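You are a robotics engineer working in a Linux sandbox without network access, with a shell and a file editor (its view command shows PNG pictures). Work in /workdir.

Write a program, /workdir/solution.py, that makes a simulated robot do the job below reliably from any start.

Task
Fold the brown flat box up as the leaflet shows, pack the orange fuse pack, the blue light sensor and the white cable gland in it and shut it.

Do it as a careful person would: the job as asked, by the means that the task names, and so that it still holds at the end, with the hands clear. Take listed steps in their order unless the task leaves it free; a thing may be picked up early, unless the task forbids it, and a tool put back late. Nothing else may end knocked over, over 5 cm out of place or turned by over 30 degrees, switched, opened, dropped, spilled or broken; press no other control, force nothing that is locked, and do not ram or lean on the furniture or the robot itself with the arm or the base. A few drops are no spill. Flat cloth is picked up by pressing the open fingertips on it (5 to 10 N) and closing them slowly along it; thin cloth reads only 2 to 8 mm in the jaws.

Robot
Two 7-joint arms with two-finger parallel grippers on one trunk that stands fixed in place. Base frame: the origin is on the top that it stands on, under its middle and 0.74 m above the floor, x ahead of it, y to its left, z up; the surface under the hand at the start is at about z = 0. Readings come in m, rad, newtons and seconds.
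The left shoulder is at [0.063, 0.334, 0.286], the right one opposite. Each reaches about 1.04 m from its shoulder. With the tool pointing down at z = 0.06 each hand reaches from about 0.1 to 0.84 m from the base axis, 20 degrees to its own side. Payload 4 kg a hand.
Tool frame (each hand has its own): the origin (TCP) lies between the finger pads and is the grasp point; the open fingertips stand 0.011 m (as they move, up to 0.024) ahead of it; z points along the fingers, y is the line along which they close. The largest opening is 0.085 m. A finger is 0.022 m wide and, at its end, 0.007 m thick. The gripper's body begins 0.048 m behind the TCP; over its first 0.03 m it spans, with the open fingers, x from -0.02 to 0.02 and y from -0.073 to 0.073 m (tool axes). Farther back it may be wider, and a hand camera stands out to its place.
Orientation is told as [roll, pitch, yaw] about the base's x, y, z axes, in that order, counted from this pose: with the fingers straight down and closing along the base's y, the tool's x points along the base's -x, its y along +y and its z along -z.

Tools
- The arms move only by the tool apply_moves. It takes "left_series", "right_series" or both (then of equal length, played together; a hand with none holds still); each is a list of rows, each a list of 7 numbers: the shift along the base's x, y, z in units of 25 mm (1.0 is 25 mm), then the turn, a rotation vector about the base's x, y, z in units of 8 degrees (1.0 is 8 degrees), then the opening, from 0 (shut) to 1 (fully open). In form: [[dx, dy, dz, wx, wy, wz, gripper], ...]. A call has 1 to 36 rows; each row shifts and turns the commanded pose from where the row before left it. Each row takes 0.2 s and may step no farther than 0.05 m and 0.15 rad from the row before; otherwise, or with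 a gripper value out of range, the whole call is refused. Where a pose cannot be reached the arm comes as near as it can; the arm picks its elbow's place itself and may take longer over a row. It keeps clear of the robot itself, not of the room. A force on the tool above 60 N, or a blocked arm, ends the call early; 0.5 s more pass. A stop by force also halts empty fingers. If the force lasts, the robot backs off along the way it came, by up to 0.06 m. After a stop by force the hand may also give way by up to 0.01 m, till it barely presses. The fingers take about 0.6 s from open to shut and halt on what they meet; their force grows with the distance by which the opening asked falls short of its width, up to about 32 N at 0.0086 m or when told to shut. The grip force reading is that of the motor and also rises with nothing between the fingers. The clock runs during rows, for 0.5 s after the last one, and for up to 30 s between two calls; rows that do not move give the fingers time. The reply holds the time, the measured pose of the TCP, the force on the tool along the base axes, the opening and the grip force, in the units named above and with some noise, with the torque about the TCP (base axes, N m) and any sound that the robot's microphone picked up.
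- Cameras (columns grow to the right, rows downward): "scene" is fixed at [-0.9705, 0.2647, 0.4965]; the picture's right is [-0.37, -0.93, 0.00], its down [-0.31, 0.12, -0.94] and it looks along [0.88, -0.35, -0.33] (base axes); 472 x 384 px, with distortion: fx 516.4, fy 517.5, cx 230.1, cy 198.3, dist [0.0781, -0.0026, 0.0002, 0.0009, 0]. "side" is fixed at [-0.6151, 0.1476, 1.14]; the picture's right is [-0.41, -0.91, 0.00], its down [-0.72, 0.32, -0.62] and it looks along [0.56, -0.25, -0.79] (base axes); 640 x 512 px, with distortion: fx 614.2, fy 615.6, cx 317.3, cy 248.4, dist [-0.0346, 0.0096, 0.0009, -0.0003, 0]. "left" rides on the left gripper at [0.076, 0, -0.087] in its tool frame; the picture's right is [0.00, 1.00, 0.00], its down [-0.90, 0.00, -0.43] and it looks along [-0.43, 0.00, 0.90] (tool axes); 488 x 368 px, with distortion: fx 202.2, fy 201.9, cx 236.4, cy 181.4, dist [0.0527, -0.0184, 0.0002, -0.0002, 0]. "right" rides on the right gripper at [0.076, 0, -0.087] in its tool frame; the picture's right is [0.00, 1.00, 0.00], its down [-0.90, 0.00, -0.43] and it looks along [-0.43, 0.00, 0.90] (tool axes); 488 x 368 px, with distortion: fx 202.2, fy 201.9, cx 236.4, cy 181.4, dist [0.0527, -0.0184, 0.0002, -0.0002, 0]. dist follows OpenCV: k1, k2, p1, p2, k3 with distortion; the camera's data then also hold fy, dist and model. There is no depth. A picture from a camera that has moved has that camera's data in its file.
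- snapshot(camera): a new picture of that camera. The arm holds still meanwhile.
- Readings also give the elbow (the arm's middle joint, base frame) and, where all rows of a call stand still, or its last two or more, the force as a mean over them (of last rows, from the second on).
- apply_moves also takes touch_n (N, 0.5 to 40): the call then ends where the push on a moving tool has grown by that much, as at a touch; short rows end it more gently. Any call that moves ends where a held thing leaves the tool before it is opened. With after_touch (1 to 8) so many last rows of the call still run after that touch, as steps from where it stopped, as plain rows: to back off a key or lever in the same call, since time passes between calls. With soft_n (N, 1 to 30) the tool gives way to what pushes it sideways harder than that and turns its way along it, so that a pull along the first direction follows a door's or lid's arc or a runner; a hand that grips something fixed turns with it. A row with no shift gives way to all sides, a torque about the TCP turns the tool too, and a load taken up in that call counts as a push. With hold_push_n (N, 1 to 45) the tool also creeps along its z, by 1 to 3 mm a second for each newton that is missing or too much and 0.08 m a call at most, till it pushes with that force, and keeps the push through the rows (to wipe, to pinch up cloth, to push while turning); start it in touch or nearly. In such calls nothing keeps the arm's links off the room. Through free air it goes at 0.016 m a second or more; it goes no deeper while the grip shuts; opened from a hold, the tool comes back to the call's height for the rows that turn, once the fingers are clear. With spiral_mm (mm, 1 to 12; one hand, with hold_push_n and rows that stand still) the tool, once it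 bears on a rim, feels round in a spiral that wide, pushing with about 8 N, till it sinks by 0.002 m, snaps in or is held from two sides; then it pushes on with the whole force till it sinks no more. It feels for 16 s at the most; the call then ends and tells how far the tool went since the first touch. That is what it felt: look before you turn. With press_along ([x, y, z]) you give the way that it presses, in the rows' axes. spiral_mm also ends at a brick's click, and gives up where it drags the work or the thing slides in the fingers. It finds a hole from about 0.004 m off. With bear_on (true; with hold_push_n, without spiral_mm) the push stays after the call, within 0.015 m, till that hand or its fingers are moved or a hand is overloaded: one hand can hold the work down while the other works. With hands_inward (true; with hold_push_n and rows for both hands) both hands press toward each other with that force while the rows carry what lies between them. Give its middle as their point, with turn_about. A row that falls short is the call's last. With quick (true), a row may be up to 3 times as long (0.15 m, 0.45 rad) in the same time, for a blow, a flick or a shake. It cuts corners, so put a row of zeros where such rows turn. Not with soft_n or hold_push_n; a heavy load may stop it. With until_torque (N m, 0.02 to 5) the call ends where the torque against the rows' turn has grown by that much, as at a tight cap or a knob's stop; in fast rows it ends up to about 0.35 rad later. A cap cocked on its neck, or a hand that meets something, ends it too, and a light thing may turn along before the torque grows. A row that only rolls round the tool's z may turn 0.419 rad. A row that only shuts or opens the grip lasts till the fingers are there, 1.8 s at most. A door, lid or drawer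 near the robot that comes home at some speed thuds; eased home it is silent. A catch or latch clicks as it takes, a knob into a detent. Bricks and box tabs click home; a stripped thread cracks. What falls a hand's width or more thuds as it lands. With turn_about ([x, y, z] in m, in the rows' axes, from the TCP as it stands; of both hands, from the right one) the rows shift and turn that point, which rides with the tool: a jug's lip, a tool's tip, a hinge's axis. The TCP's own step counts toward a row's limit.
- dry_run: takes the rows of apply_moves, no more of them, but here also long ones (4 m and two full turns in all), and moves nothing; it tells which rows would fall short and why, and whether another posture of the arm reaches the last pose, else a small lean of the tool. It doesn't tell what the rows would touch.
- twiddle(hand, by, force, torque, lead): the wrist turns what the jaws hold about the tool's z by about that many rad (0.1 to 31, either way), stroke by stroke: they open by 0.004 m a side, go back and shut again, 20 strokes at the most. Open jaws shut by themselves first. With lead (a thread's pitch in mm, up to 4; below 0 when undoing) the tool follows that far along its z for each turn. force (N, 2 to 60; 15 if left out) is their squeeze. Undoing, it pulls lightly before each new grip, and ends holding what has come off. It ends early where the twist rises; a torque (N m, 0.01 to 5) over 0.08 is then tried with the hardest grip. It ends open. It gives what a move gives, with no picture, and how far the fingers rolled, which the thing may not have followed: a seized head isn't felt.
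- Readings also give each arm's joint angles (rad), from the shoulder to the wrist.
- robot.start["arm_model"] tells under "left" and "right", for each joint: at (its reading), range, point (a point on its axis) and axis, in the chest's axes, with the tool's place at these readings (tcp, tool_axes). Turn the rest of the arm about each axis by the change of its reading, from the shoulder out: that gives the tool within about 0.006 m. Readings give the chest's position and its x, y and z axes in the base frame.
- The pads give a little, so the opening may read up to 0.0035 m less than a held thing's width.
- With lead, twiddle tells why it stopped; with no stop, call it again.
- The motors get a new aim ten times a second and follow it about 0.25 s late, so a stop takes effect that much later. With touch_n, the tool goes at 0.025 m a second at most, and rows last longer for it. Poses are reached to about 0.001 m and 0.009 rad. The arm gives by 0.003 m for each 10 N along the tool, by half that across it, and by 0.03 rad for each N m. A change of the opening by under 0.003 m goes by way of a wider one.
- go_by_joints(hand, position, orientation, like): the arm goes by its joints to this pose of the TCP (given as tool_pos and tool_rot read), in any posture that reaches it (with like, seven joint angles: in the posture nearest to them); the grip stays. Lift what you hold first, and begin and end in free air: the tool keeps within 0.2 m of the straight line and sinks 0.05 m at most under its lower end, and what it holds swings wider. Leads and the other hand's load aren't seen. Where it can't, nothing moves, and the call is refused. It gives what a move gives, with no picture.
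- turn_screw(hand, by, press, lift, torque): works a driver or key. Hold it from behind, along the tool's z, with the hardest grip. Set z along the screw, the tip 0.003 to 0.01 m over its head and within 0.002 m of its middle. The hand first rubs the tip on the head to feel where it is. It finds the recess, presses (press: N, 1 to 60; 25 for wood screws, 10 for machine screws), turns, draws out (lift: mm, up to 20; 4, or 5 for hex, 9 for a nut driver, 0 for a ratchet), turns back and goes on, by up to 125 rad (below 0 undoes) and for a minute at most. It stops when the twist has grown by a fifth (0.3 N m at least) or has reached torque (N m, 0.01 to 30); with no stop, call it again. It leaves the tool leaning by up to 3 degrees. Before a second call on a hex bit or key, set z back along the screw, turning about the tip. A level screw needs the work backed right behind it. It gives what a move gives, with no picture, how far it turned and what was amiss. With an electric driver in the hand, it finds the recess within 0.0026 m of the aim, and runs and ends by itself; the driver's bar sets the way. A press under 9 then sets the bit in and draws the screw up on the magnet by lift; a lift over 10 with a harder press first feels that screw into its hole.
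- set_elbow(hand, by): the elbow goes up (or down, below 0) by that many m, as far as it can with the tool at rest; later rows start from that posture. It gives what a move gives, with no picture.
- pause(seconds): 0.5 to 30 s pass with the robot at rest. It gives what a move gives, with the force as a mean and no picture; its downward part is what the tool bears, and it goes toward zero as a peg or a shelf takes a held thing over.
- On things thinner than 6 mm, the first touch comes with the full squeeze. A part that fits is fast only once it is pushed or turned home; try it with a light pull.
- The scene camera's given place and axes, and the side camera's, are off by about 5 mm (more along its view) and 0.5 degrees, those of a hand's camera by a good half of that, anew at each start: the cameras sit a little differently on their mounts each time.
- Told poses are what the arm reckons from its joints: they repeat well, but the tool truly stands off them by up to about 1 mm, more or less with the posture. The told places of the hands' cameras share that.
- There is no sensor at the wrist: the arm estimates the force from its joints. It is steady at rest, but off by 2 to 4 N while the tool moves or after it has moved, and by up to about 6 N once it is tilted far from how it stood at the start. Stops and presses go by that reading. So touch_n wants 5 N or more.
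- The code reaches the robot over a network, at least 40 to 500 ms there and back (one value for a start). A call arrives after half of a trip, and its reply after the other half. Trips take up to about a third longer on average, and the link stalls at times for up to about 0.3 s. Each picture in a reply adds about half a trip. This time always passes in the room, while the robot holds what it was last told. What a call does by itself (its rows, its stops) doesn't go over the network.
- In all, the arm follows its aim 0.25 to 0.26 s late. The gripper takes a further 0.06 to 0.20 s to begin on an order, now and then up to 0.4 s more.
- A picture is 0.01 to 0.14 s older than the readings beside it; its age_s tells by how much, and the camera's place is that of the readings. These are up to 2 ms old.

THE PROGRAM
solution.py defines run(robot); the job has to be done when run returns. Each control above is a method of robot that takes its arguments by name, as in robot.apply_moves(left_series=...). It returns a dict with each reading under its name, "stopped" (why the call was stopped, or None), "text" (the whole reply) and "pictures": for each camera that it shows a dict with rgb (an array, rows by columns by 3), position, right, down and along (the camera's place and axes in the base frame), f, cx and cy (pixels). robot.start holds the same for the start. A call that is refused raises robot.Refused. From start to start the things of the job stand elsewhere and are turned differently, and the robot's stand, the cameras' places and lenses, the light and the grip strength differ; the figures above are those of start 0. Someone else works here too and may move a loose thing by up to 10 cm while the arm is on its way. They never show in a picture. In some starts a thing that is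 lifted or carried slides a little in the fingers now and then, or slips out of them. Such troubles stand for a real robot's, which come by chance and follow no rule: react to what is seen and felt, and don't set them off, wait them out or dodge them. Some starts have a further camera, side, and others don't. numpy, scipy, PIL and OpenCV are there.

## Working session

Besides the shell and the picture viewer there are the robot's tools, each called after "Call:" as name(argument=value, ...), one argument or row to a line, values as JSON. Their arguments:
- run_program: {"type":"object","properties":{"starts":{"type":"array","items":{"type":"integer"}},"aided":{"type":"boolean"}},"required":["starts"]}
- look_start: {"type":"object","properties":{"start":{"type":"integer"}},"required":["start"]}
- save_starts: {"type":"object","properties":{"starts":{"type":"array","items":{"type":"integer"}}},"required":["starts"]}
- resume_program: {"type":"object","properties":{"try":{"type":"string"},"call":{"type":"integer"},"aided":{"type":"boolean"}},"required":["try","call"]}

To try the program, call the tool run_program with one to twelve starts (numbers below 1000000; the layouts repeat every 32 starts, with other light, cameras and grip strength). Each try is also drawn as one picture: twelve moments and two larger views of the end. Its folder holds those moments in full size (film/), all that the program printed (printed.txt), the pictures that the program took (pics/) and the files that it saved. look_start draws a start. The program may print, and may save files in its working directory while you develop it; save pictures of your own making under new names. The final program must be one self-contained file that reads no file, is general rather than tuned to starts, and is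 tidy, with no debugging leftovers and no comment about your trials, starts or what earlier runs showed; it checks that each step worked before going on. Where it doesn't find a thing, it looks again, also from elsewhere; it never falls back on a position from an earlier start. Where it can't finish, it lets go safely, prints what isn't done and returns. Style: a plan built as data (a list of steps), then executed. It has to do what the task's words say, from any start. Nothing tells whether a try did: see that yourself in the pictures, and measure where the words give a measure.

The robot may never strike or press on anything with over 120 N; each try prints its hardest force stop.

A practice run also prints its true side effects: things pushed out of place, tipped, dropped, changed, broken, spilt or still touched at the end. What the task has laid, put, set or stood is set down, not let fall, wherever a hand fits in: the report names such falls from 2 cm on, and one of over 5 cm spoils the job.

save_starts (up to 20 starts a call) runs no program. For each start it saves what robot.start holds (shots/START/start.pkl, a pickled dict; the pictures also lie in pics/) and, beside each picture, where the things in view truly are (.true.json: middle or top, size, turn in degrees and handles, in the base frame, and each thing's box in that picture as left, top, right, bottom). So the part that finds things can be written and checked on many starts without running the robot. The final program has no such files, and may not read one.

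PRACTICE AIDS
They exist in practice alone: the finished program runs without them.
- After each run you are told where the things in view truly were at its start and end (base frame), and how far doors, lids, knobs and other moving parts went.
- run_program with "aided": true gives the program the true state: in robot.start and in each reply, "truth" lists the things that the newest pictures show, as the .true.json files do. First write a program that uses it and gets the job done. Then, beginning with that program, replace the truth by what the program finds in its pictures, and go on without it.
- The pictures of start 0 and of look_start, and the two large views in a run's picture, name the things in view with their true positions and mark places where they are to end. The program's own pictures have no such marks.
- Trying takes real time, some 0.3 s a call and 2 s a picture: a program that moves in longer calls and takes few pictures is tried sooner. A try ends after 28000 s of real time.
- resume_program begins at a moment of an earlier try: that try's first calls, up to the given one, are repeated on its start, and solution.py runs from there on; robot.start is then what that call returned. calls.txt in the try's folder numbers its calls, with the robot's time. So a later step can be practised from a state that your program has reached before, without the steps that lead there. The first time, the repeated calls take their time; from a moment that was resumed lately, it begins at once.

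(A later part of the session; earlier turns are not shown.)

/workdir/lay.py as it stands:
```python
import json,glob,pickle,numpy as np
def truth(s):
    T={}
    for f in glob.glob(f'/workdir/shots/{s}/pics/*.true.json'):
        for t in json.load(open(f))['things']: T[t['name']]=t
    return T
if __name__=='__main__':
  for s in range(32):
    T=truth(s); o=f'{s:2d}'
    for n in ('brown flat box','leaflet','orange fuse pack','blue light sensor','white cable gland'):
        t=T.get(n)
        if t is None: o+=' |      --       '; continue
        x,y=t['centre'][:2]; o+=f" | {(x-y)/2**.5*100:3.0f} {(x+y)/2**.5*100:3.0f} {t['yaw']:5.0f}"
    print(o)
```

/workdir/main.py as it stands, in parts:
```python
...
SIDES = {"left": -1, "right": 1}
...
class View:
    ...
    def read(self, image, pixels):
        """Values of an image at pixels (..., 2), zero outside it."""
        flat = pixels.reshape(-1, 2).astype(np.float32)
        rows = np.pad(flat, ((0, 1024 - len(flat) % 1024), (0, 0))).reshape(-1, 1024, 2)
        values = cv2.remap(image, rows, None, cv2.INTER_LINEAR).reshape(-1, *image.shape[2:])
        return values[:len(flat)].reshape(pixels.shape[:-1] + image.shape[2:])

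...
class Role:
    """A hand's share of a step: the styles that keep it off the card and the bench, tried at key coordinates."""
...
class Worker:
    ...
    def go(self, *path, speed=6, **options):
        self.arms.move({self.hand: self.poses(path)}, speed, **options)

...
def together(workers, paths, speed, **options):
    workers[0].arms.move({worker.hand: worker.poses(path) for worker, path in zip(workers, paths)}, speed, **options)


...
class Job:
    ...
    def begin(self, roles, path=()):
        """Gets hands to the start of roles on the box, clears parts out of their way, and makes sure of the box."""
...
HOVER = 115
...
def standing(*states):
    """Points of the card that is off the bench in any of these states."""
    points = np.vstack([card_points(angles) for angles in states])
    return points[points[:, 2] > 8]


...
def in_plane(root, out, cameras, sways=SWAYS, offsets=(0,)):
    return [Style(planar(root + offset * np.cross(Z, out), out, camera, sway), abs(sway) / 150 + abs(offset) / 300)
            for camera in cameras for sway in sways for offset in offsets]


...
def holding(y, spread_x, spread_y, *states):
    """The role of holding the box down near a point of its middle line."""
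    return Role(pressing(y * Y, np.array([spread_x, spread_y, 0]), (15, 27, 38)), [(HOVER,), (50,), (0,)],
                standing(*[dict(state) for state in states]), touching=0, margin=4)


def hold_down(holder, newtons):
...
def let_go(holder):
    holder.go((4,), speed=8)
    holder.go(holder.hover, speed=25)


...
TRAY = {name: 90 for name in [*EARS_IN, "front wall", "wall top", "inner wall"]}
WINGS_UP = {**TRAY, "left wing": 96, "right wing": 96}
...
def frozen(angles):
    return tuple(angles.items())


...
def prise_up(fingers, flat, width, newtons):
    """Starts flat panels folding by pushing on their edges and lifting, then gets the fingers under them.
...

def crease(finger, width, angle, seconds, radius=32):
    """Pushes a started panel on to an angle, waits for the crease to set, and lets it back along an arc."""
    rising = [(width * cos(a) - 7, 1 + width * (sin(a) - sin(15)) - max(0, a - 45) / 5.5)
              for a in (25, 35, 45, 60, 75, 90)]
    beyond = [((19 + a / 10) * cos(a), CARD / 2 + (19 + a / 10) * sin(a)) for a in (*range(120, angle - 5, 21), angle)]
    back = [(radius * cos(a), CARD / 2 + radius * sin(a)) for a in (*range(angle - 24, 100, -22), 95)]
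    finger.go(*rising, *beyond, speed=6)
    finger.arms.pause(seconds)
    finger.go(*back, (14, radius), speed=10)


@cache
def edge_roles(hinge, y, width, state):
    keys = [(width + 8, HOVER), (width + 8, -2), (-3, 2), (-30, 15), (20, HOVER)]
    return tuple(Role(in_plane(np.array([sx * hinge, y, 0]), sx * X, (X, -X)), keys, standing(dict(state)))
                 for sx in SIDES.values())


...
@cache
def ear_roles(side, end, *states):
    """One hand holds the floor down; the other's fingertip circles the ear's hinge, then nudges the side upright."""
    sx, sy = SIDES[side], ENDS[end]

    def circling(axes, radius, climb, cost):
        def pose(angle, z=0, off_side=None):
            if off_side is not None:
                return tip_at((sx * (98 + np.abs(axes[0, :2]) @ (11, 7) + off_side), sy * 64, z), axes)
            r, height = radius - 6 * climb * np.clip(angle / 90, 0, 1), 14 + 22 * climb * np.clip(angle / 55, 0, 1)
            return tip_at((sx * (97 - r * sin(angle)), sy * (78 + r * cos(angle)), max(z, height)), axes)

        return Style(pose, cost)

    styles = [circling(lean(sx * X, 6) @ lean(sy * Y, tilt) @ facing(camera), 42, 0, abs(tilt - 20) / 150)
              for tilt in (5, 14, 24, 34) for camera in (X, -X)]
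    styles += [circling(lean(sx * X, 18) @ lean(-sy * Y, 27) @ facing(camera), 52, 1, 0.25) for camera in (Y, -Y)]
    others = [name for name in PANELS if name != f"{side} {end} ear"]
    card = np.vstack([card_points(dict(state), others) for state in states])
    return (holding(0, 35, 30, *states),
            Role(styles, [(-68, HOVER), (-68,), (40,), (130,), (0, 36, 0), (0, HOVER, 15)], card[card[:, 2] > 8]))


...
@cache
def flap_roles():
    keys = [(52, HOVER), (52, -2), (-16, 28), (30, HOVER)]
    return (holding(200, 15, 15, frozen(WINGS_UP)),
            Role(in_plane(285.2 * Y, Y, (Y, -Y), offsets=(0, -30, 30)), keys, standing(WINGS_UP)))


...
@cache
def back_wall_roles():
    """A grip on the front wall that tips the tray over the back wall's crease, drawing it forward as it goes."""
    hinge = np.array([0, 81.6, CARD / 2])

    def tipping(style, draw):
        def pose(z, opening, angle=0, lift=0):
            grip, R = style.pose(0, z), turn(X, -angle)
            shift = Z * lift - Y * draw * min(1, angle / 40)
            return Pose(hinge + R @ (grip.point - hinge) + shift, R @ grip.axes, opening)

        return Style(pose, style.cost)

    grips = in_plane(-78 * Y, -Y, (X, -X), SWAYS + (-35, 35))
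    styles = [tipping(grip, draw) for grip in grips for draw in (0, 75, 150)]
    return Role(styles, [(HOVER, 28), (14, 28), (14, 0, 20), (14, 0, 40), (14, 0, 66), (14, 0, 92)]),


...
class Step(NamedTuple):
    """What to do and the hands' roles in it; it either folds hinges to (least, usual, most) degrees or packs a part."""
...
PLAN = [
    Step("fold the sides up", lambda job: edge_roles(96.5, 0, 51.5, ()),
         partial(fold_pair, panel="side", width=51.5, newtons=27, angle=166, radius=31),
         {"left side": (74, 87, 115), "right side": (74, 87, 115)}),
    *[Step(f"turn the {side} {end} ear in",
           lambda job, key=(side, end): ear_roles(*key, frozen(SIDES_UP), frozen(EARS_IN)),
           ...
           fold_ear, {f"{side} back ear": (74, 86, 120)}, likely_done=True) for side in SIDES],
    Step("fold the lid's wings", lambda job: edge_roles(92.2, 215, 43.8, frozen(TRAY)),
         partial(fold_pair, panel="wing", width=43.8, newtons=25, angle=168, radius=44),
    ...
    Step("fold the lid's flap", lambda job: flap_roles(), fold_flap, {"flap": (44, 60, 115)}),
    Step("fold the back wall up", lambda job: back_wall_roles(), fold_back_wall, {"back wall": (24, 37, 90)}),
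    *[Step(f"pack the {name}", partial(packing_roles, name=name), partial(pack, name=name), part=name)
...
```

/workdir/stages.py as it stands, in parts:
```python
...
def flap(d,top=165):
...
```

```bash
cd /workdir && sed -n 95,247p src/1_geometry.py; cat devjob.py res182.py; cat fake.py | head -80
```

```text
def rim(corners, step):
    """Points along the edges of a closed polygon, each with its edge's direction."""
    points, ways = [], []
    for a, b in zip(corners, np.roll(corners, -1, 0)):
        n = max(1, int(norm(b - a) / step))
        points.append(a + np.outer((np.arange(n) + 0.5) / n, b - a))
        ways.append(np.tile(unit(b - a), (n, 1)))
    return np.vstack(points), np.vstack(ways)


def between(start, end, share):
    """The place a share of the way from one place to another, turning the short way round."""
    return start + np.concatenate([(end - start)[..., :2], wrap(end - start)[..., 2:]], -1) * share


def apart(a, b):
    """How far two places are from each other, a degree counting as 3 mm."""
    return np.hypot(norm((a - b)[..., :2]), 3 * wrap((a - b)[..., 2]))


def spread_out(places, distance, most):
    """The first few of some places, but for those that are near an earlier one."""
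    for _ in range(most):
        if len(places):
            yield places[0]
            places = places[apart(places, places[0]) > distance]


class Balls(NamedTuple):
    """Bodies made of balls: centres (..., n, 3) and radii (n)."""
    centres: np.ndarray
    radii: np.ndarray

    def gap(self, other):
        """The least gap between each of these bodies and one other body."""
        gaps = cdist(self.centres.reshape(-1, 3), other.centres) - other.radii
        return (gaps.min(1, initial=np.inf).reshape(self.centres.shape[:-1]) - self.radii).min(-1)


def joined(bodies):
    return Balls(np.concatenate([b.centres for b in bodies], -2), np.concatenate([b.radii for b in bodies]))


def dots(points, radius=0.0):
    return Balls(np.reshape(points, (-1, 3)), np.full(np.size(points) // 3, radius))


# ---------------------------------------------------------------- the things

CARD = 3.0
BENCH_HALF = np.array([650.0, 360.0])
LEAFLET_FACE = np.array([[-210, -96.5, 0], [210, -96.5, 0], [210, 56, 265], [-210, 56, 265]])
LEAFLET = np.vstack([LEAFLET_FACE, [[-210, 96.5, 0], [210, 96.5, 0]]])


class Part(NamedTuple):
    """A thing to pack: its length, width and height as it lies, and its place in the box."""
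    size: tuple
    slot: tuple


PARTS = {"orange fuse pack": Part((62, 38, 17), (-42, -2, 0)), "blue light sensor": Part((50, 36, 18), (42, -2, 0)),
         "white cable gland": Part((38, 21, 20), (0, 41, 90))}


class Panel:
    """A convex piece of the blank, hinged to its parent along its first edge."""

    def __init__(self, parent, outline):
        corners = np.c_[np.array(outline, float), np.full(len(outline), CARD / 2)]
        self.parent, self.corners = parent, corners
        winding = np.sign(np.cross(corners[1] - corners[0], corners[2] - corners[1])[2])
        edges = unit(np.roll(corners, -1, 0) - corners) * winding
        self.axis = edges[0]
        self.normals = np.vstack([np.cross(edges, Z), Z, -Z])
        self.offsets = np.r_[(self.normals[:-2] * corners).sum(1), CARD, 0]
        self.rim, ways = rim(corners, 7)
        self.outward = np.cross(ways * winding, Z)
        self.on_hinge = np.abs((self.rim - corners[0]) @ self.normals[0]) < 0.1
        low, high = corners.min(0), corners.max(0)
        inner = grid(np.arange(low[0] + 11, high[0], 22), np.arange(low[1] + 11, high[1], 22), [CARD / 2])
        self.inner = inner[(inner @ self.normals.T < self.offsets).all(1)]


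def blank():
    def strip(parent, half, start, end):
        return Panel(parent, [(-half, start), (half, start), (half, end), (-half, end)])

    panels = {
        "floor": strip(None, 96.5, -81.6, 81.6),
        "front wall": strip("floor", 98, -81.6, -132.6),
        "wall top": strip("front wall", 97, -132.6, -139.4),
        "inner wall": strip("wall top", 93, -139.4, -188.5),
        "back wall": strip("floor", 98, 81.6, 132.4),
        "lid": strip("back wall", 92.2, 132.4, 285.2),
        "flap": Panel("lid", [(-88, 285.2), (88, 285.2), (76, 329), (-76, 329)]),
    }
    wing = np.array([(92.2, 279), (92.2, 137), (108, 144), (121, 155), (131, 169), (136, 185), (136, 261)])
    ear = np.array([(99.5, 78.2), (146, 78.2), (146, 117.2), (136, 136.7), (99.5, 136.7)])
    side = np.array([(96.5, -78.2), (96.5, 78.2), (148, 78.2), (148, -78.2)])
    for name, sx in SIDES.items():
        panels[f"{name} side"] = Panel("floor", side * [sx, 1])
        panels[f"{name} wing"] = Panel("lid", wing * [sx, 1])
        for end, sy in ENDS.items():
            panels[f"{name} {end} ear"] = Panel(f"{name} side", ear * [sx, sy])
    return panels


SIDES = {"left": -1, "right": 1}
ENDS = {"front": -1, "back": 1}
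PANELS = blank()


def fold(angles, place=(0, 0, 0)):
    """For each panel the rotation and shift that take its flat points to where they are."""
    frames = {"floor": (spin(place[2]), np.array([place[0], place[1], 0.0]))}
    for name, panel in PANELS.items():
        if panel.parent:
            R, t = frames[panel.parent]
            if angles.get(name):
                Q = turn(panel.axis, angles[name])
                R, t = R @ Q, t + R @ (panel.corners[0] - Q @ panel.corners[0])
            frames[name] = R, t
    return frames


def card_points(angles, names=PANELS):
    """Points all over the named panels, in the box frame."""
    frames = fold(angles)
    return np.vstack([np.vstack([PANELS[n].rim[::2], PANELS[n].corners, PANELS[n].inner]) @ frames[n][0].T
                      + frames[n][1] for n in names])


def branch(name):
    """A panel and all that hang on it."""
    return [name] + [n for child, panel in PANELS.items() if panel.parent == name for n in branch(child)]


def cast(origin, rays, frames, names=PANELS):
    """The number of the first panel that each ray meets (-1 for none) and how far away it is."""
    label, depth = np.full(len(rays), -1), np.full(len(rays), np.inf)
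    for i, (name, panel) in enumerate(PANELS.items()):
        if name in names:
            R, t = frames[name]
            slope = (panel.normals @ R.T) @ rays.T
            slope[np.abs(slope) < 1e-9] = 1e-9
            reach = (panel.offsets - panel.normals @ R.T @ (origin - t))[:, None] / slope
            enter = np.where(slope < 0, reach, 0).max(0)
            hit = (enter < np.where(slope > 0, reach, np.inf).min(0)) & (enter < depth)
            label[hit], depth[hit] = i, enter[hit]
    return label, depth
import sys,os,time,pickle,glob,builtins,traceback,shutil
import main; from main import *
np.set_printoptions(precision=1,suppress=True,linewidth=250)
ST=np.array([[1,-1],[1,1]])/2**.5
def st(p): return np.r_[ST@p[:2],wrap(p[2])].round()
def pl(t): return np.array([1000*t['centre'][0],1000*t['centre'][1],t['yaw']])
def df(a,b): e=a-b; e[2]=wrap(e[2]); return e
ALIAS={'lid flap':'flap','left lid wing':'left wing','right lid wing':'right wing','':'box'}
SHORT={n:''.join(w[0] for w in n.split()) if ' ' in n else n for n in PANELS}
LOG=None
def log(*a):
    global LOG
    if LOG is None: LOG=open('log.txt','w')
    builtins.print(*a,file=LOG,flush=True)
class Tap:
    """passes calls on, logs them, keeps the truth"""
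    def __init__(s,r):
        s.r=r; s.start=r.start; s.Refused=r.Refused; s.n=0; s.T={}; s.fresh=set(); s.job=None; s.was={}; s.note(r.start); s.clock=0
    def note(s,o):
        t=o.get('truth') or []
        if isinstance(t,dict): t=t.get('things',t)
        s.fresh=set()
        for x in t:
            n=x['name'].replace('brown flat box','').strip(); n=ALIAS.get(n,n); s.T[n]=x; s.fresh.add(n)
    def angles(s): return {n:s.T[n]['now'] for n in PANELS if n in s.T and 'now' in s.T[n]}
    def __getattr__(s,name):
        def f(**k):
            s.n+=1
            try: o=getattr(s.r,name)(**k)
            except s.Refused as e: log(f'   #{s.n} {name} REFUSED',e,{a:np.round(b,3).tolist() if a in('like','position','orientation') else '' for a,b in k.items()},{h:q.round(3).tolist() for h,q in s.job.arms.joints().items()}); raise
            s.note(o); j=s.job; s.clock=o.get('clock',s.clock)
            line=f'   #{s.n} t{s.clock:.0f} {name[:5]} '+k.get('camera','')
            box=pl(s.T['box']) if 'box' in s.T else j.place if j.place is not None else ORIGIN
            if name!='snapshot':
                j.arms.readings=o
                for h in HANDS:
                    F=spin(-box[2])@j.arms.force(h)
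                    if h+'_series' in k or k.get('hand')==h: line+=f" {h[0]}{to_local(box,tip_of(j.arms.pose(h)))} w{j.arms.pose(h).opening:.0f} F{F.round()}"
                    elif norm(F)>8: line+=f' ({h[0]}F{F.round()})'
                odd=[l for l in o['text'].split('\n') if not l.startswith(('left_','right_','chest','clock','stops so far')) and 'joints allow' not in l]
                if odd: line+=' !! '+' | '.join(odd)[:230]
            now=s.angles()
            if 'box' in s.T: now.update(X=box[0],Y=box[1],yaw=box[2],tilt=s.T['box']['tilt'])
            for n,a in now.items():
                if abs(a-s.was.get(n,0))>1.5: line+=f' {SHORT.get(n,n)}={a:.0f}'; s.was[n]=a
            log(line); return o
        return f
ROOMS=pickle.load(open('/workdir/rooms.pkl','rb'))
MH=main.measure_hinges
class DevJob(Job):
    cheat=()
    def view(s,name,picture=None):
        n=0 if picture else s.robot.n+1
        picture=picture or s.robot.snapshot(camera=name)['pictures'][name]
        r=s.arms.readings
        s.record.append(dict(call=n,name=name,picture={k:v for k,v in picture.items() if k!='rgb'},readings={k:v for k,v in r.items() if k not in('pictures','truth','text')},
            carrying=s.arms.carrying,truth=dict(s.robot.T),fresh=s.robot.fresh,angles=dict(s.angles),place=s.place,step=s.step,why=sys._getframe(1).f_code.co_name+'<'+sys._getframe(2).f_code.co_name+'<'+sys._getframe(3).f_code.co_name+'<'+sys._getframe(4).f_code.co_name))
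        pickle.dump(s.record,open('views.pkl','wb'))
        return super().view(name,picture)
    def note_furniture(s,views):
        super().note_furniture(views); R=ROOMS[s.layout]
        log('  leaflet err',None if s.room.leaflet is None else df(s.room.leaflet,R['leaflet']),'bench err',None if s.room.bench is None else df(s.room.bench,R['bench']))
    def note_parts(s,views,names,within=np.inf):
        was=dict(s.parts); seen=super().note_parts(views,names,within); T=s.robot.T
        for n in seen:
            if s.parts[n] is was.get(n): continue
            if n in T: e=df(s.parts[n],pl(T[n])); e[2]=wrap(2*e[2])/2; log('  part',n,'err',e,'doubt',round(seen[n],1))
            else: log('  part',n,s.parts[n],'moved',None if n not in was else round(norm((was[n]-s.parts[n])[:2])),'doubt',round(seen[n],1))
        return seen
    def survey(s):
        super().survey()
        log('  survey err',df(s.place,ROOMS[s.layout]['box']),'mounts',{n:c.mount for n,c in s.cameras.items()})
    def believe(s,fit):
        was=s.place; ok=super().believe(fit)
        log(f'  fit {ok} n{fit.found} sh{fit.share:.2f} d{fit.doubt:.1f} moved',df(fit.place,was),*(['err',df(fit.place,pl(s.robot.T['box']))] if 'box' in s.robot.T else []))
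        return ok
    def check(s,folds):
        def spy(*a):
            m,lead=MH(*a); t=s.robot.angles(); log('  hinges',{SHORT[n]:(round(float(m[n])),t.get(n)) for n in m},'lead',round(lead)); return m,lead
        main.measure_hinges=spy
        ok=super().check(folds); log('  check',ok)
        return ok
    def bring(s,c,*a):
        log(f'  bring ease {c.ease:.2f} box {st(s.place)}',[(t.hand[0],t.role.styles.index(t.style),round(float(t.cost),2),'z',(t.role.axes[t.role.styles.index(t.style),0,:,2]).round(2).tolist(),'x',(t.role.axes[t.role.styles.index(t.style),0,:,0]).round(1).tolist()) for t in c.trials])
        ok=super().bring(c,*a)
        if not ok: log('  BRING FAILED')
        return ok
def go(robot,cheat=('box','parts','room'),resume=None,steps=None):
    shutil.copy('/workdir/main.py','main_copy.py'); os.makedirs('st',exist_ok=True); t0=time.time()
    def say(*a): log('>>',*a); builtins.print(*a)
    main.print=say
    tap=Tap(robot); layout=int(os.getcwd().split('start')[-1].split('_')[0])%32
    if resume:
        if isinstance(resume,dict): resume=resume[int(os.getcwd().split('start')[-1].split('_')[0])]
        S=pickle.load(open(f'/workdir/runs/{resume[0]}/st/{resume[1]}.pkl','rb'))
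        job=DevJob.__new__(DevJob); job.__dict__.update(S['job']); job.robot=tap; tap.n=resume[1]; tap.T={**S['T'],**tap.T}
        job.arms=Arms.__new__(Arms); job.arms.clicks=0; job.arms.__dict__.update(S['arms']); job.room.__dict__.setdefault('dead_ends',[]); job.__dict__.setdefault('packed',set()); job.arms.__dict__.setdefault('holder',None); job.arms.robot=tap; k=S['k']
    else: job=DevJob(tap); k=0
    tap.job=job; job.cheat=cheat if tap.T else (); job.layout=layout; job.record=[]; job.step='survey'
    try:
        if not resume: job.survey()
        while k<(len(PLAN) if steps is None else steps):
            pickle.dump(dict(job={a:b for a,b in job.__dict__.items() if a not in('robot','arms','record')},arms={a:b for a,b in job.arms.__dict__.items() if a!='robot'},T=tap.T,k=k),open(f'st/{tap.n}.pkl','wb'))
            job.step=PLAN[k].name; log(f'== {k} {job.step} call {tap.n} t{tap.clock:.0f} wall {time.time()-t0:.0f}')
            if not carry_out(job,PLAN[k:]): say('GAVE UP at',job.step); break
            k+=1
    except Trouble as t: say('TROUBLE',t)
    except Exception: say('CRASH',traceback.format_exc())
    log(f'== end {k} call {tap.n} t{tap.clock:.0f} wall {time.time()-t0:.0f}')
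import sys; sys.path.insert(0,'/workdir')
from devjob import *
def run(robot):
    main.print=lambda *a: log('>>',*a)
    tap=Tap(robot); S=pickle.load(open('/workdir/runs/075_start182/st/277.pkl','rb'))
    job=DevJob.__new__(DevJob); job.__dict__.update(S['job']); job.robot=tap; job.arms=Arms(tap); tap.job=job; job.record=[]; job.step='x'
    job.arms.clicks=2; job.parts={}; job.place=np.array([228.,150,204])
    job.glance(HANDS); log('== 9 wings')
    step=PLAN[9]
    try: step.act(job,step.roles(job))
    except Trouble as t: log(t)
    step.done(job); log('== end')
"""kinematic stand-in for the robot: tests the planner on all layouts"""
import sys,time,pickle,traceback
import main; from main import *
from lay import truth
np.set_printoptions(precision=0,suppress=True,linewidth=200)
ST=np.array([[1,-1],[1,1]])/2**.5
def st(p): return np.r_[ST@p[:2],wrap(p[2])]
def pl(t): return np.array([1000*t['centre'][0],1000*t['centre'][1],t['yaw']])
class Fake:
    class Refused(Exception): pass
    def __init__(s,n):
        s.start=pickle.load(open(f'shots/{n}/start.pkl','rb')); s.q={h:np.array(s.start[h+'_joint angles']) for h in HANDS}
        s.w={h:85. for h in HANDS}; s.cmd={h:links(h,s.q[h])[2:4] for h in HANDS}; s.t=0; s.held=0; s.worst={}; s.job=None
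        s.start={**s.start,**s.read()}
    def read(s):
        r={'stopped':None,'text':'','clock':s.t}
        for h in HANDS:
            p,R=s.cmd[h]; r.update({h+'_tool_pos':p/1000,h+'_tool_rot':Rotation.from_matrix(R@TOOL_DOWN).as_euler('xyz'),h+'_gripper_width':max(s.w[h],s.held)/1000,h+'_wrist_force':[0,0,0],h+'_joint angles':s.q[h]})
        return r
    def watch(s,h):
        b=body_balls(h,s.q[h],s.w[h]); o=OTHER[h]
        for k,v in (('joint',100*np.minimum(s.q[h]-JOINT_LOW,JOINT_HIGH-s.q[h]).min()),('room',s.job.room.gap(b)+s.job.room.doubt),('arms',b.gap(body_balls(o,s.q[o],s.w[o])))):
            s.worst[k]=round(min(s.worst.get(k,99),v))
            if v<0: print('   NEG',k,round(v),h,[f.name+':'+str(f.lineno) for f in traceback.extract_stack()[-7:-1]],flush=True)
    def apply_moves(s,**k):
        for h in HANDS:
            for row in k.get(h+'_series',[]):
                assert norm(np.array(row[:3]))<=2 and norm(np.array(row[3:6]))*8<=8.59
                p,R=s.cmd[h]; s.cmd[h]=p+25*np.array(row[:3]),cv2.Rodrigues(np.radians(8*np.array(row[3:6])))[0]@R; s.w[h]=85*row[6]
                for _ in range(2): s.q[h]=follow(h,s.q[h],*s.cmd[h],1)
            s.watch(h)
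        s.t+=0.8+0.2*len(next(v for v in k.values() if isinstance(v,list))); return s.read()
    def pause(s,seconds): s.t+=seconds+.3; return s.read()
    def go_by_joints(s,hand,position,orientation,like):
        s.t+=1.5+np.abs(s.q[hand]-like).max(); s.q[hand]=np.array(like); s.cmd[hand]=links(hand,s.q[hand])[2:4]; s.watch(hand); return s.read()
Worker.press=lambda s,n:None
ROOMS=pickle.load(open('rooms.pkl','rb'))
class FJob(Job):
    def view(s,*a): return None
    def glance(s,h): s.robot.t+=.5*len(h); return True
    def note_parts(s,v,names,*a): return {n:1 for n in names}
    def check(s,folds):
        if s.acted: s.angles={**s.angles,**{n:a[1] for n,a in folds.items()}}
        ok,s.acted=s.acted,False; return ok
    acted=False
    def survey(s):
        R=ROOMS[s.n]; s.robot.job=s; s.place=R['box']; s.room.leaflet=R['leaflet']; s.room.bench=R['bench']; s.parts=dict(R['parts']); s.room.doubt=12
    def shift_part(s,name,target,boxed=False):
        s.robot.held=PARTS[name].size[1]; a=s.parts[name]; h=super().shift_part(name,target,boxed); s.robot.held=0; s.arms.readings=s.robot.read()
        if not boxed: s.say('   park',name,st(a),st(s.parts[name]),h); s.count['park']+=1
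        return h
    def begin(s,roles,path=()):
        w=super().begin(roles,path); c=s.last
        if len(path): s.count['slide']+=1
        else: s.acted=True
        s.say('   ', 'slide to '+str(st(path[-1])) if len(path) else 'at '+str(st(s.place)),f'ease {c.ease:.2f}',[(t.hand[0],t.role.styles.index(t.style),round(t.cost,2)) for t in c.trials]); 
        if not len(path): s.count['ease']=round(min(s.count['ease'],c.ease),2)
        return w
    def bring(s,c,*a):
        s.last=c; ok=super().bring(c,*a); s.arms.clicks=2
        if not ok: s.count['nobring']=s.count.get('nobring',0)+1; s.say('    no way')
        return ok
def trial(n,verbose):
    r=Fake(n); job=FJob(r); job.n=n; job.count=dict(park=0,slide=0,ease=1); job.say=(lambda *a:print(*a,flush=True)) if verbose else lambda *a:None
    main.print=job.say; job.survey(); steps=list(PLAN); t0=time.time()
    while steps:
        job.say(steps[0].name,f't={r.t:.0f} cpu={time.time()-t0:.0f}')
        if not carry_out(job,steps): break
        steps.pop(0)
    print(n,'OK' if not steps else 'FAIL '+steps[0].name,job.count,r.worst,f't={r.t:.0f} cpu={time.time()-t0:.0f}',flush=True)
if __name__=='__main__':
    v=sys.argv[1]=='-v'
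    for n in sys.argv[1+v:]:
        try: trial(int(n),v)
        except Exception: print(n,'CRASH',traceback.format_exc())
```

```bash
cd /workdir && cp -r src src_pair && python3 - <<'EOF'
import re
p='src/7_steps.py'; s=open(p).read()
old=s[s.index('@cache\ndef edge_roles'):s.index('@cache\ndef ear_roles')]
new='''def edge_role(hinge, out, width, state):
    """The role of folding a panel right over, in the upright plane through a point of its hinge."""
    keys = [(width + 8, HOVER), (width + 8, -2), (-3, 2), (-30, 15), (20, HOVER)]
    return Role(in_plane(np.array([*hinge, 0]), out, (X, -X)), keys, standing(state))


@cache
def side_roles():
    return tuple(edge_role((sx * 96.5, 0), sx * X, 51.5, {}) for sx in SIDES.values())


def fold_sides(job, roles):
    """The hands push against each other, so the blank stays where it is."""
    fingers = job.begin(roles)
    angles = [job.angles.get(f"{side} side", 0) for side in SIDES]
    prise_up(fingers, [not angle for angle in angles], 51.5, 27)
    (first, second), bracing = fingers, [(14, 2), (-3, 2)]
    if angles[1] > 35:
        second.go(*bracing, speed=10)
    crease(first, 51.5, 166, 5, 31)
    first.go(*bracing, speed=10)
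    crease(second, 51.5, 166, 5, 31)
    together(fingers, [[(25, 31), (25, HOVER)]] * 2, 20)


'''
s=s.replace(old,new)
old=s[s.index('@cache\ndef flap_roles'):s.index('@cache\ndef back_wall_roles')]
new='''@cache
def wing_roles(side):
    sx = SIDES[side]
    return holding(215, 35, 10, frozen(WINGS_UP)), edge_role((sx * 92.2, 215), sx * X, 43.8, TRAY)


@cache
def flap_roles():
    keys = [(52, HOVER), (52, -2), (-16, 28), (30, HOVER)]
    return (holding(200, 15, 15, frozen(WINGS_UP)),
            Role(in_plane(285.2 * Y, Y, (Y, -Y), offsets=(0, -30, 30)), keys, standing(WINGS_UP)))


def fold_on_lid(job, roles, panel, angle, seconds, radius):
    """Folds up a wing or the flap. The flap is left well short of square: its spring is what keeps the lid shut."""
    holder, finger = job.begin(roles)
    hold_down(holder, 32)
    prise_up([finger], [panel not in job.angles], 43.8, 19)
    crease(finger, 43.8, angle, seconds, radius)
    finger.go((30, HOVER), speed=20)
    let_go(holder)


'''
s=s.replace(old,new)
s=s.replace('def crease(finger, width, angle, seconds, radius=32):','def crease(finger, width, angle, seconds, radius):')
open(p,'w').write(s)
p='src/8_plan.py'; s=open(p).read()
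old=s[s.index('    Step("fold the sides up"'):s.index('    *[Step(f"turn the {side}')]
s=s.replace(old,'''    Step("fold the sides up", lambda job: side_roles(), fold_sides,
         {"left side": (74, 87, 115), "right side": (74, 87, 115)}),
''')
old=s[s.index('    Step("fold the lid\'s wings"'):s.index('    Step("fold the back wall up"')]
s=s.replace(old,'''    *[Step(f"fold the lid's {side} wing", lambda job, side=side: wing_roles(side),
           partial(fold_on_lid, panel=f"{side} wing", angle=168, seconds=5, radius=44),
           {f"{side} wing": (82, 98, 135)}) for side in SIDES],
    Step("fold the lid's flap", lambda job: flap_roles(),
         partial(fold_on_lid, panel="flap", angle=122, seconds=4, radius=32), {"flap": (44, 60, 115)}),
''')
open(p,'w').write(s)
EOF
./build; python3 unused.py; awk 'length>120' main.py
(python3 fake.py -v 22 > f_a.txt 2>&1 &) ; python3 fake.py -v 5 > f_b.txt 2>&1; sleep 15; grep -A14 "left wing" f_a.txt | cut -c1-200; tail -1 f_a.txt;  grep -A14 "left wing" f_b.txt | cut -c1-200; tail -1 f_b.txt
```

```text
unused def run
fold the lid's left wing t=508 cpu=28
    at [ 170.  172. -179.] ease 0.97 [('l', 104, np.float64(0.12)), ('r', 8, np.float64(0.22))]
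fold the lid's left wing: the fingers have slipped off the card's edge
fold the lid's right wing t=544 cpu=30
    at [ 170.  172. -179.] ease 0.92 [('r', 54, np.float64(0.09)), ('l', 4, np.float64(0.28))]
fold the lid's right wing: the fingers have slipped off the card's edge
fold the lid's flap t=584 cpu=32
    at [ 170.  172. -179.] ease 1.00 [('l', 112, np.float64(0.1)), ('r', 11, np.float64(0.29))]
fold the lid's flap: the fingers have slipped off the card's edge
fold the back wall up t=623 cpu=34
    at [ 170.  172. -179.] ease 1.00 [('r', 35, np.float64(0.19))]
pack the orange fuse pack t=653 cpu=35
pack the blue light sensor t=682 cpu=39
pack the white cable gland t=710 cpu=41
shut the lid t=745 cpu=43
    slide to [ 552. -210. -179.] ease 0.80 [('r', 29, np.float64(0.2))]
    at [ 552. -210. -179.] ease 1.00 [('r', 9, np.float64(0.25)), ('l', 0, np.float64(0.09))]
22 OK {'park': 3, 'slide': 3, 'ease': np.float64(0.42)} {'joint': 11, 'room': 26, 'arms': 2} t=818 cpu=45
fold the lid's left wing t=712 cpu=47
    at [449.  32.  18.] ease 0.96 [('r', 104, np.float64(0.12)), ('l', 5, np.float64(0.02))]
fold the lid's left wing: the fingers have slipped off the card's edge
fold the lid's right wing t=748 cpu=49
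    at [449.  32.  18.] ease 1.00 [('l', 52, np.float64(0.12)), ('r', 0, np.float64(0.01))]
fold the lid's right wing: the fingers have slipped off the card's edge
fold the lid's flap t=784 cpu=50
    at [449.  32.  18.] ease 1.00 [('r', 116, np.float64(0.12)), ('l', 9, np.float64(0.19))]
fold the lid's flap: the fingers have slipped off the card's edge
fold the back wall up t=820 cpu=52
    at [449.  32.  18.] ease 1.00 [('r', 5, np.float64(0.1))]
pack the orange fuse pack t=850 cpu=53
pack the blue light sensor t=885 cpu=55
pack the white cable gland t=931 cpu=59
shut the lid t=964 cpu=61
    at [449.  32.  18.] ease 0.65 [('l', 7, np.float64(0.2)), ('r', 0, np.float64(0.06))]
5 OK {'park': 6, 'slide': 7, 'ease': np.float64(0.28)} {'joint': 5, 'room': 13, 'arms': 2} t=1023 cpu=62
5 OK {'park': 6, 'slide': 7, 'ease': np.float64(0.28)} {'joint': 5, 'room': 13, 'arms': 2} t=1023 cpu=62
```

```bash
cd /workdir && sed -i 's/^Worker.press=lambda s,n:None/Worker.press=lambda s,n:None\nWorker.force=lambda s:np.array([0,0,10.])/' fake.py && (python3 fake.py 22 8 > f_a.txt 2>&1 &) ; python3 fake.py 31 21 > f_b.txt 2>&1; sleep 20; cut -c1-200 f_a.txt f_b.txt; printf "import sys; sys.path.insert(0,'/workdir')\nfrom devjob import go\ndef run(robot): go(robot,steps=12)\n" > solution.py
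```

```text
22 OK {'park': 3, 'slide': 3, 'ease': np.float64(0.42)} {'joint': 14, 'room': 26, 'arms': 9} t=927 cpu=43
8 OK {'park': 3, 'slide': 9, 'ease': np.float64(0.45)} {'joint': 5, 'room': 24, 'arms': 5} t=1091 cpu=61
31 OK {'park': 2, 'slide': 2, 'ease': np.float64(0.4)} {'joint': 11, 'room': 34, 'arms': 2} t=857 cpu=51
21 OK {'park': 1, 'slide': 4, 'ease': np.float64(0.57)} {'joint': 13, 'room': 33, 'arms': 4} t=843 cpu=41
```

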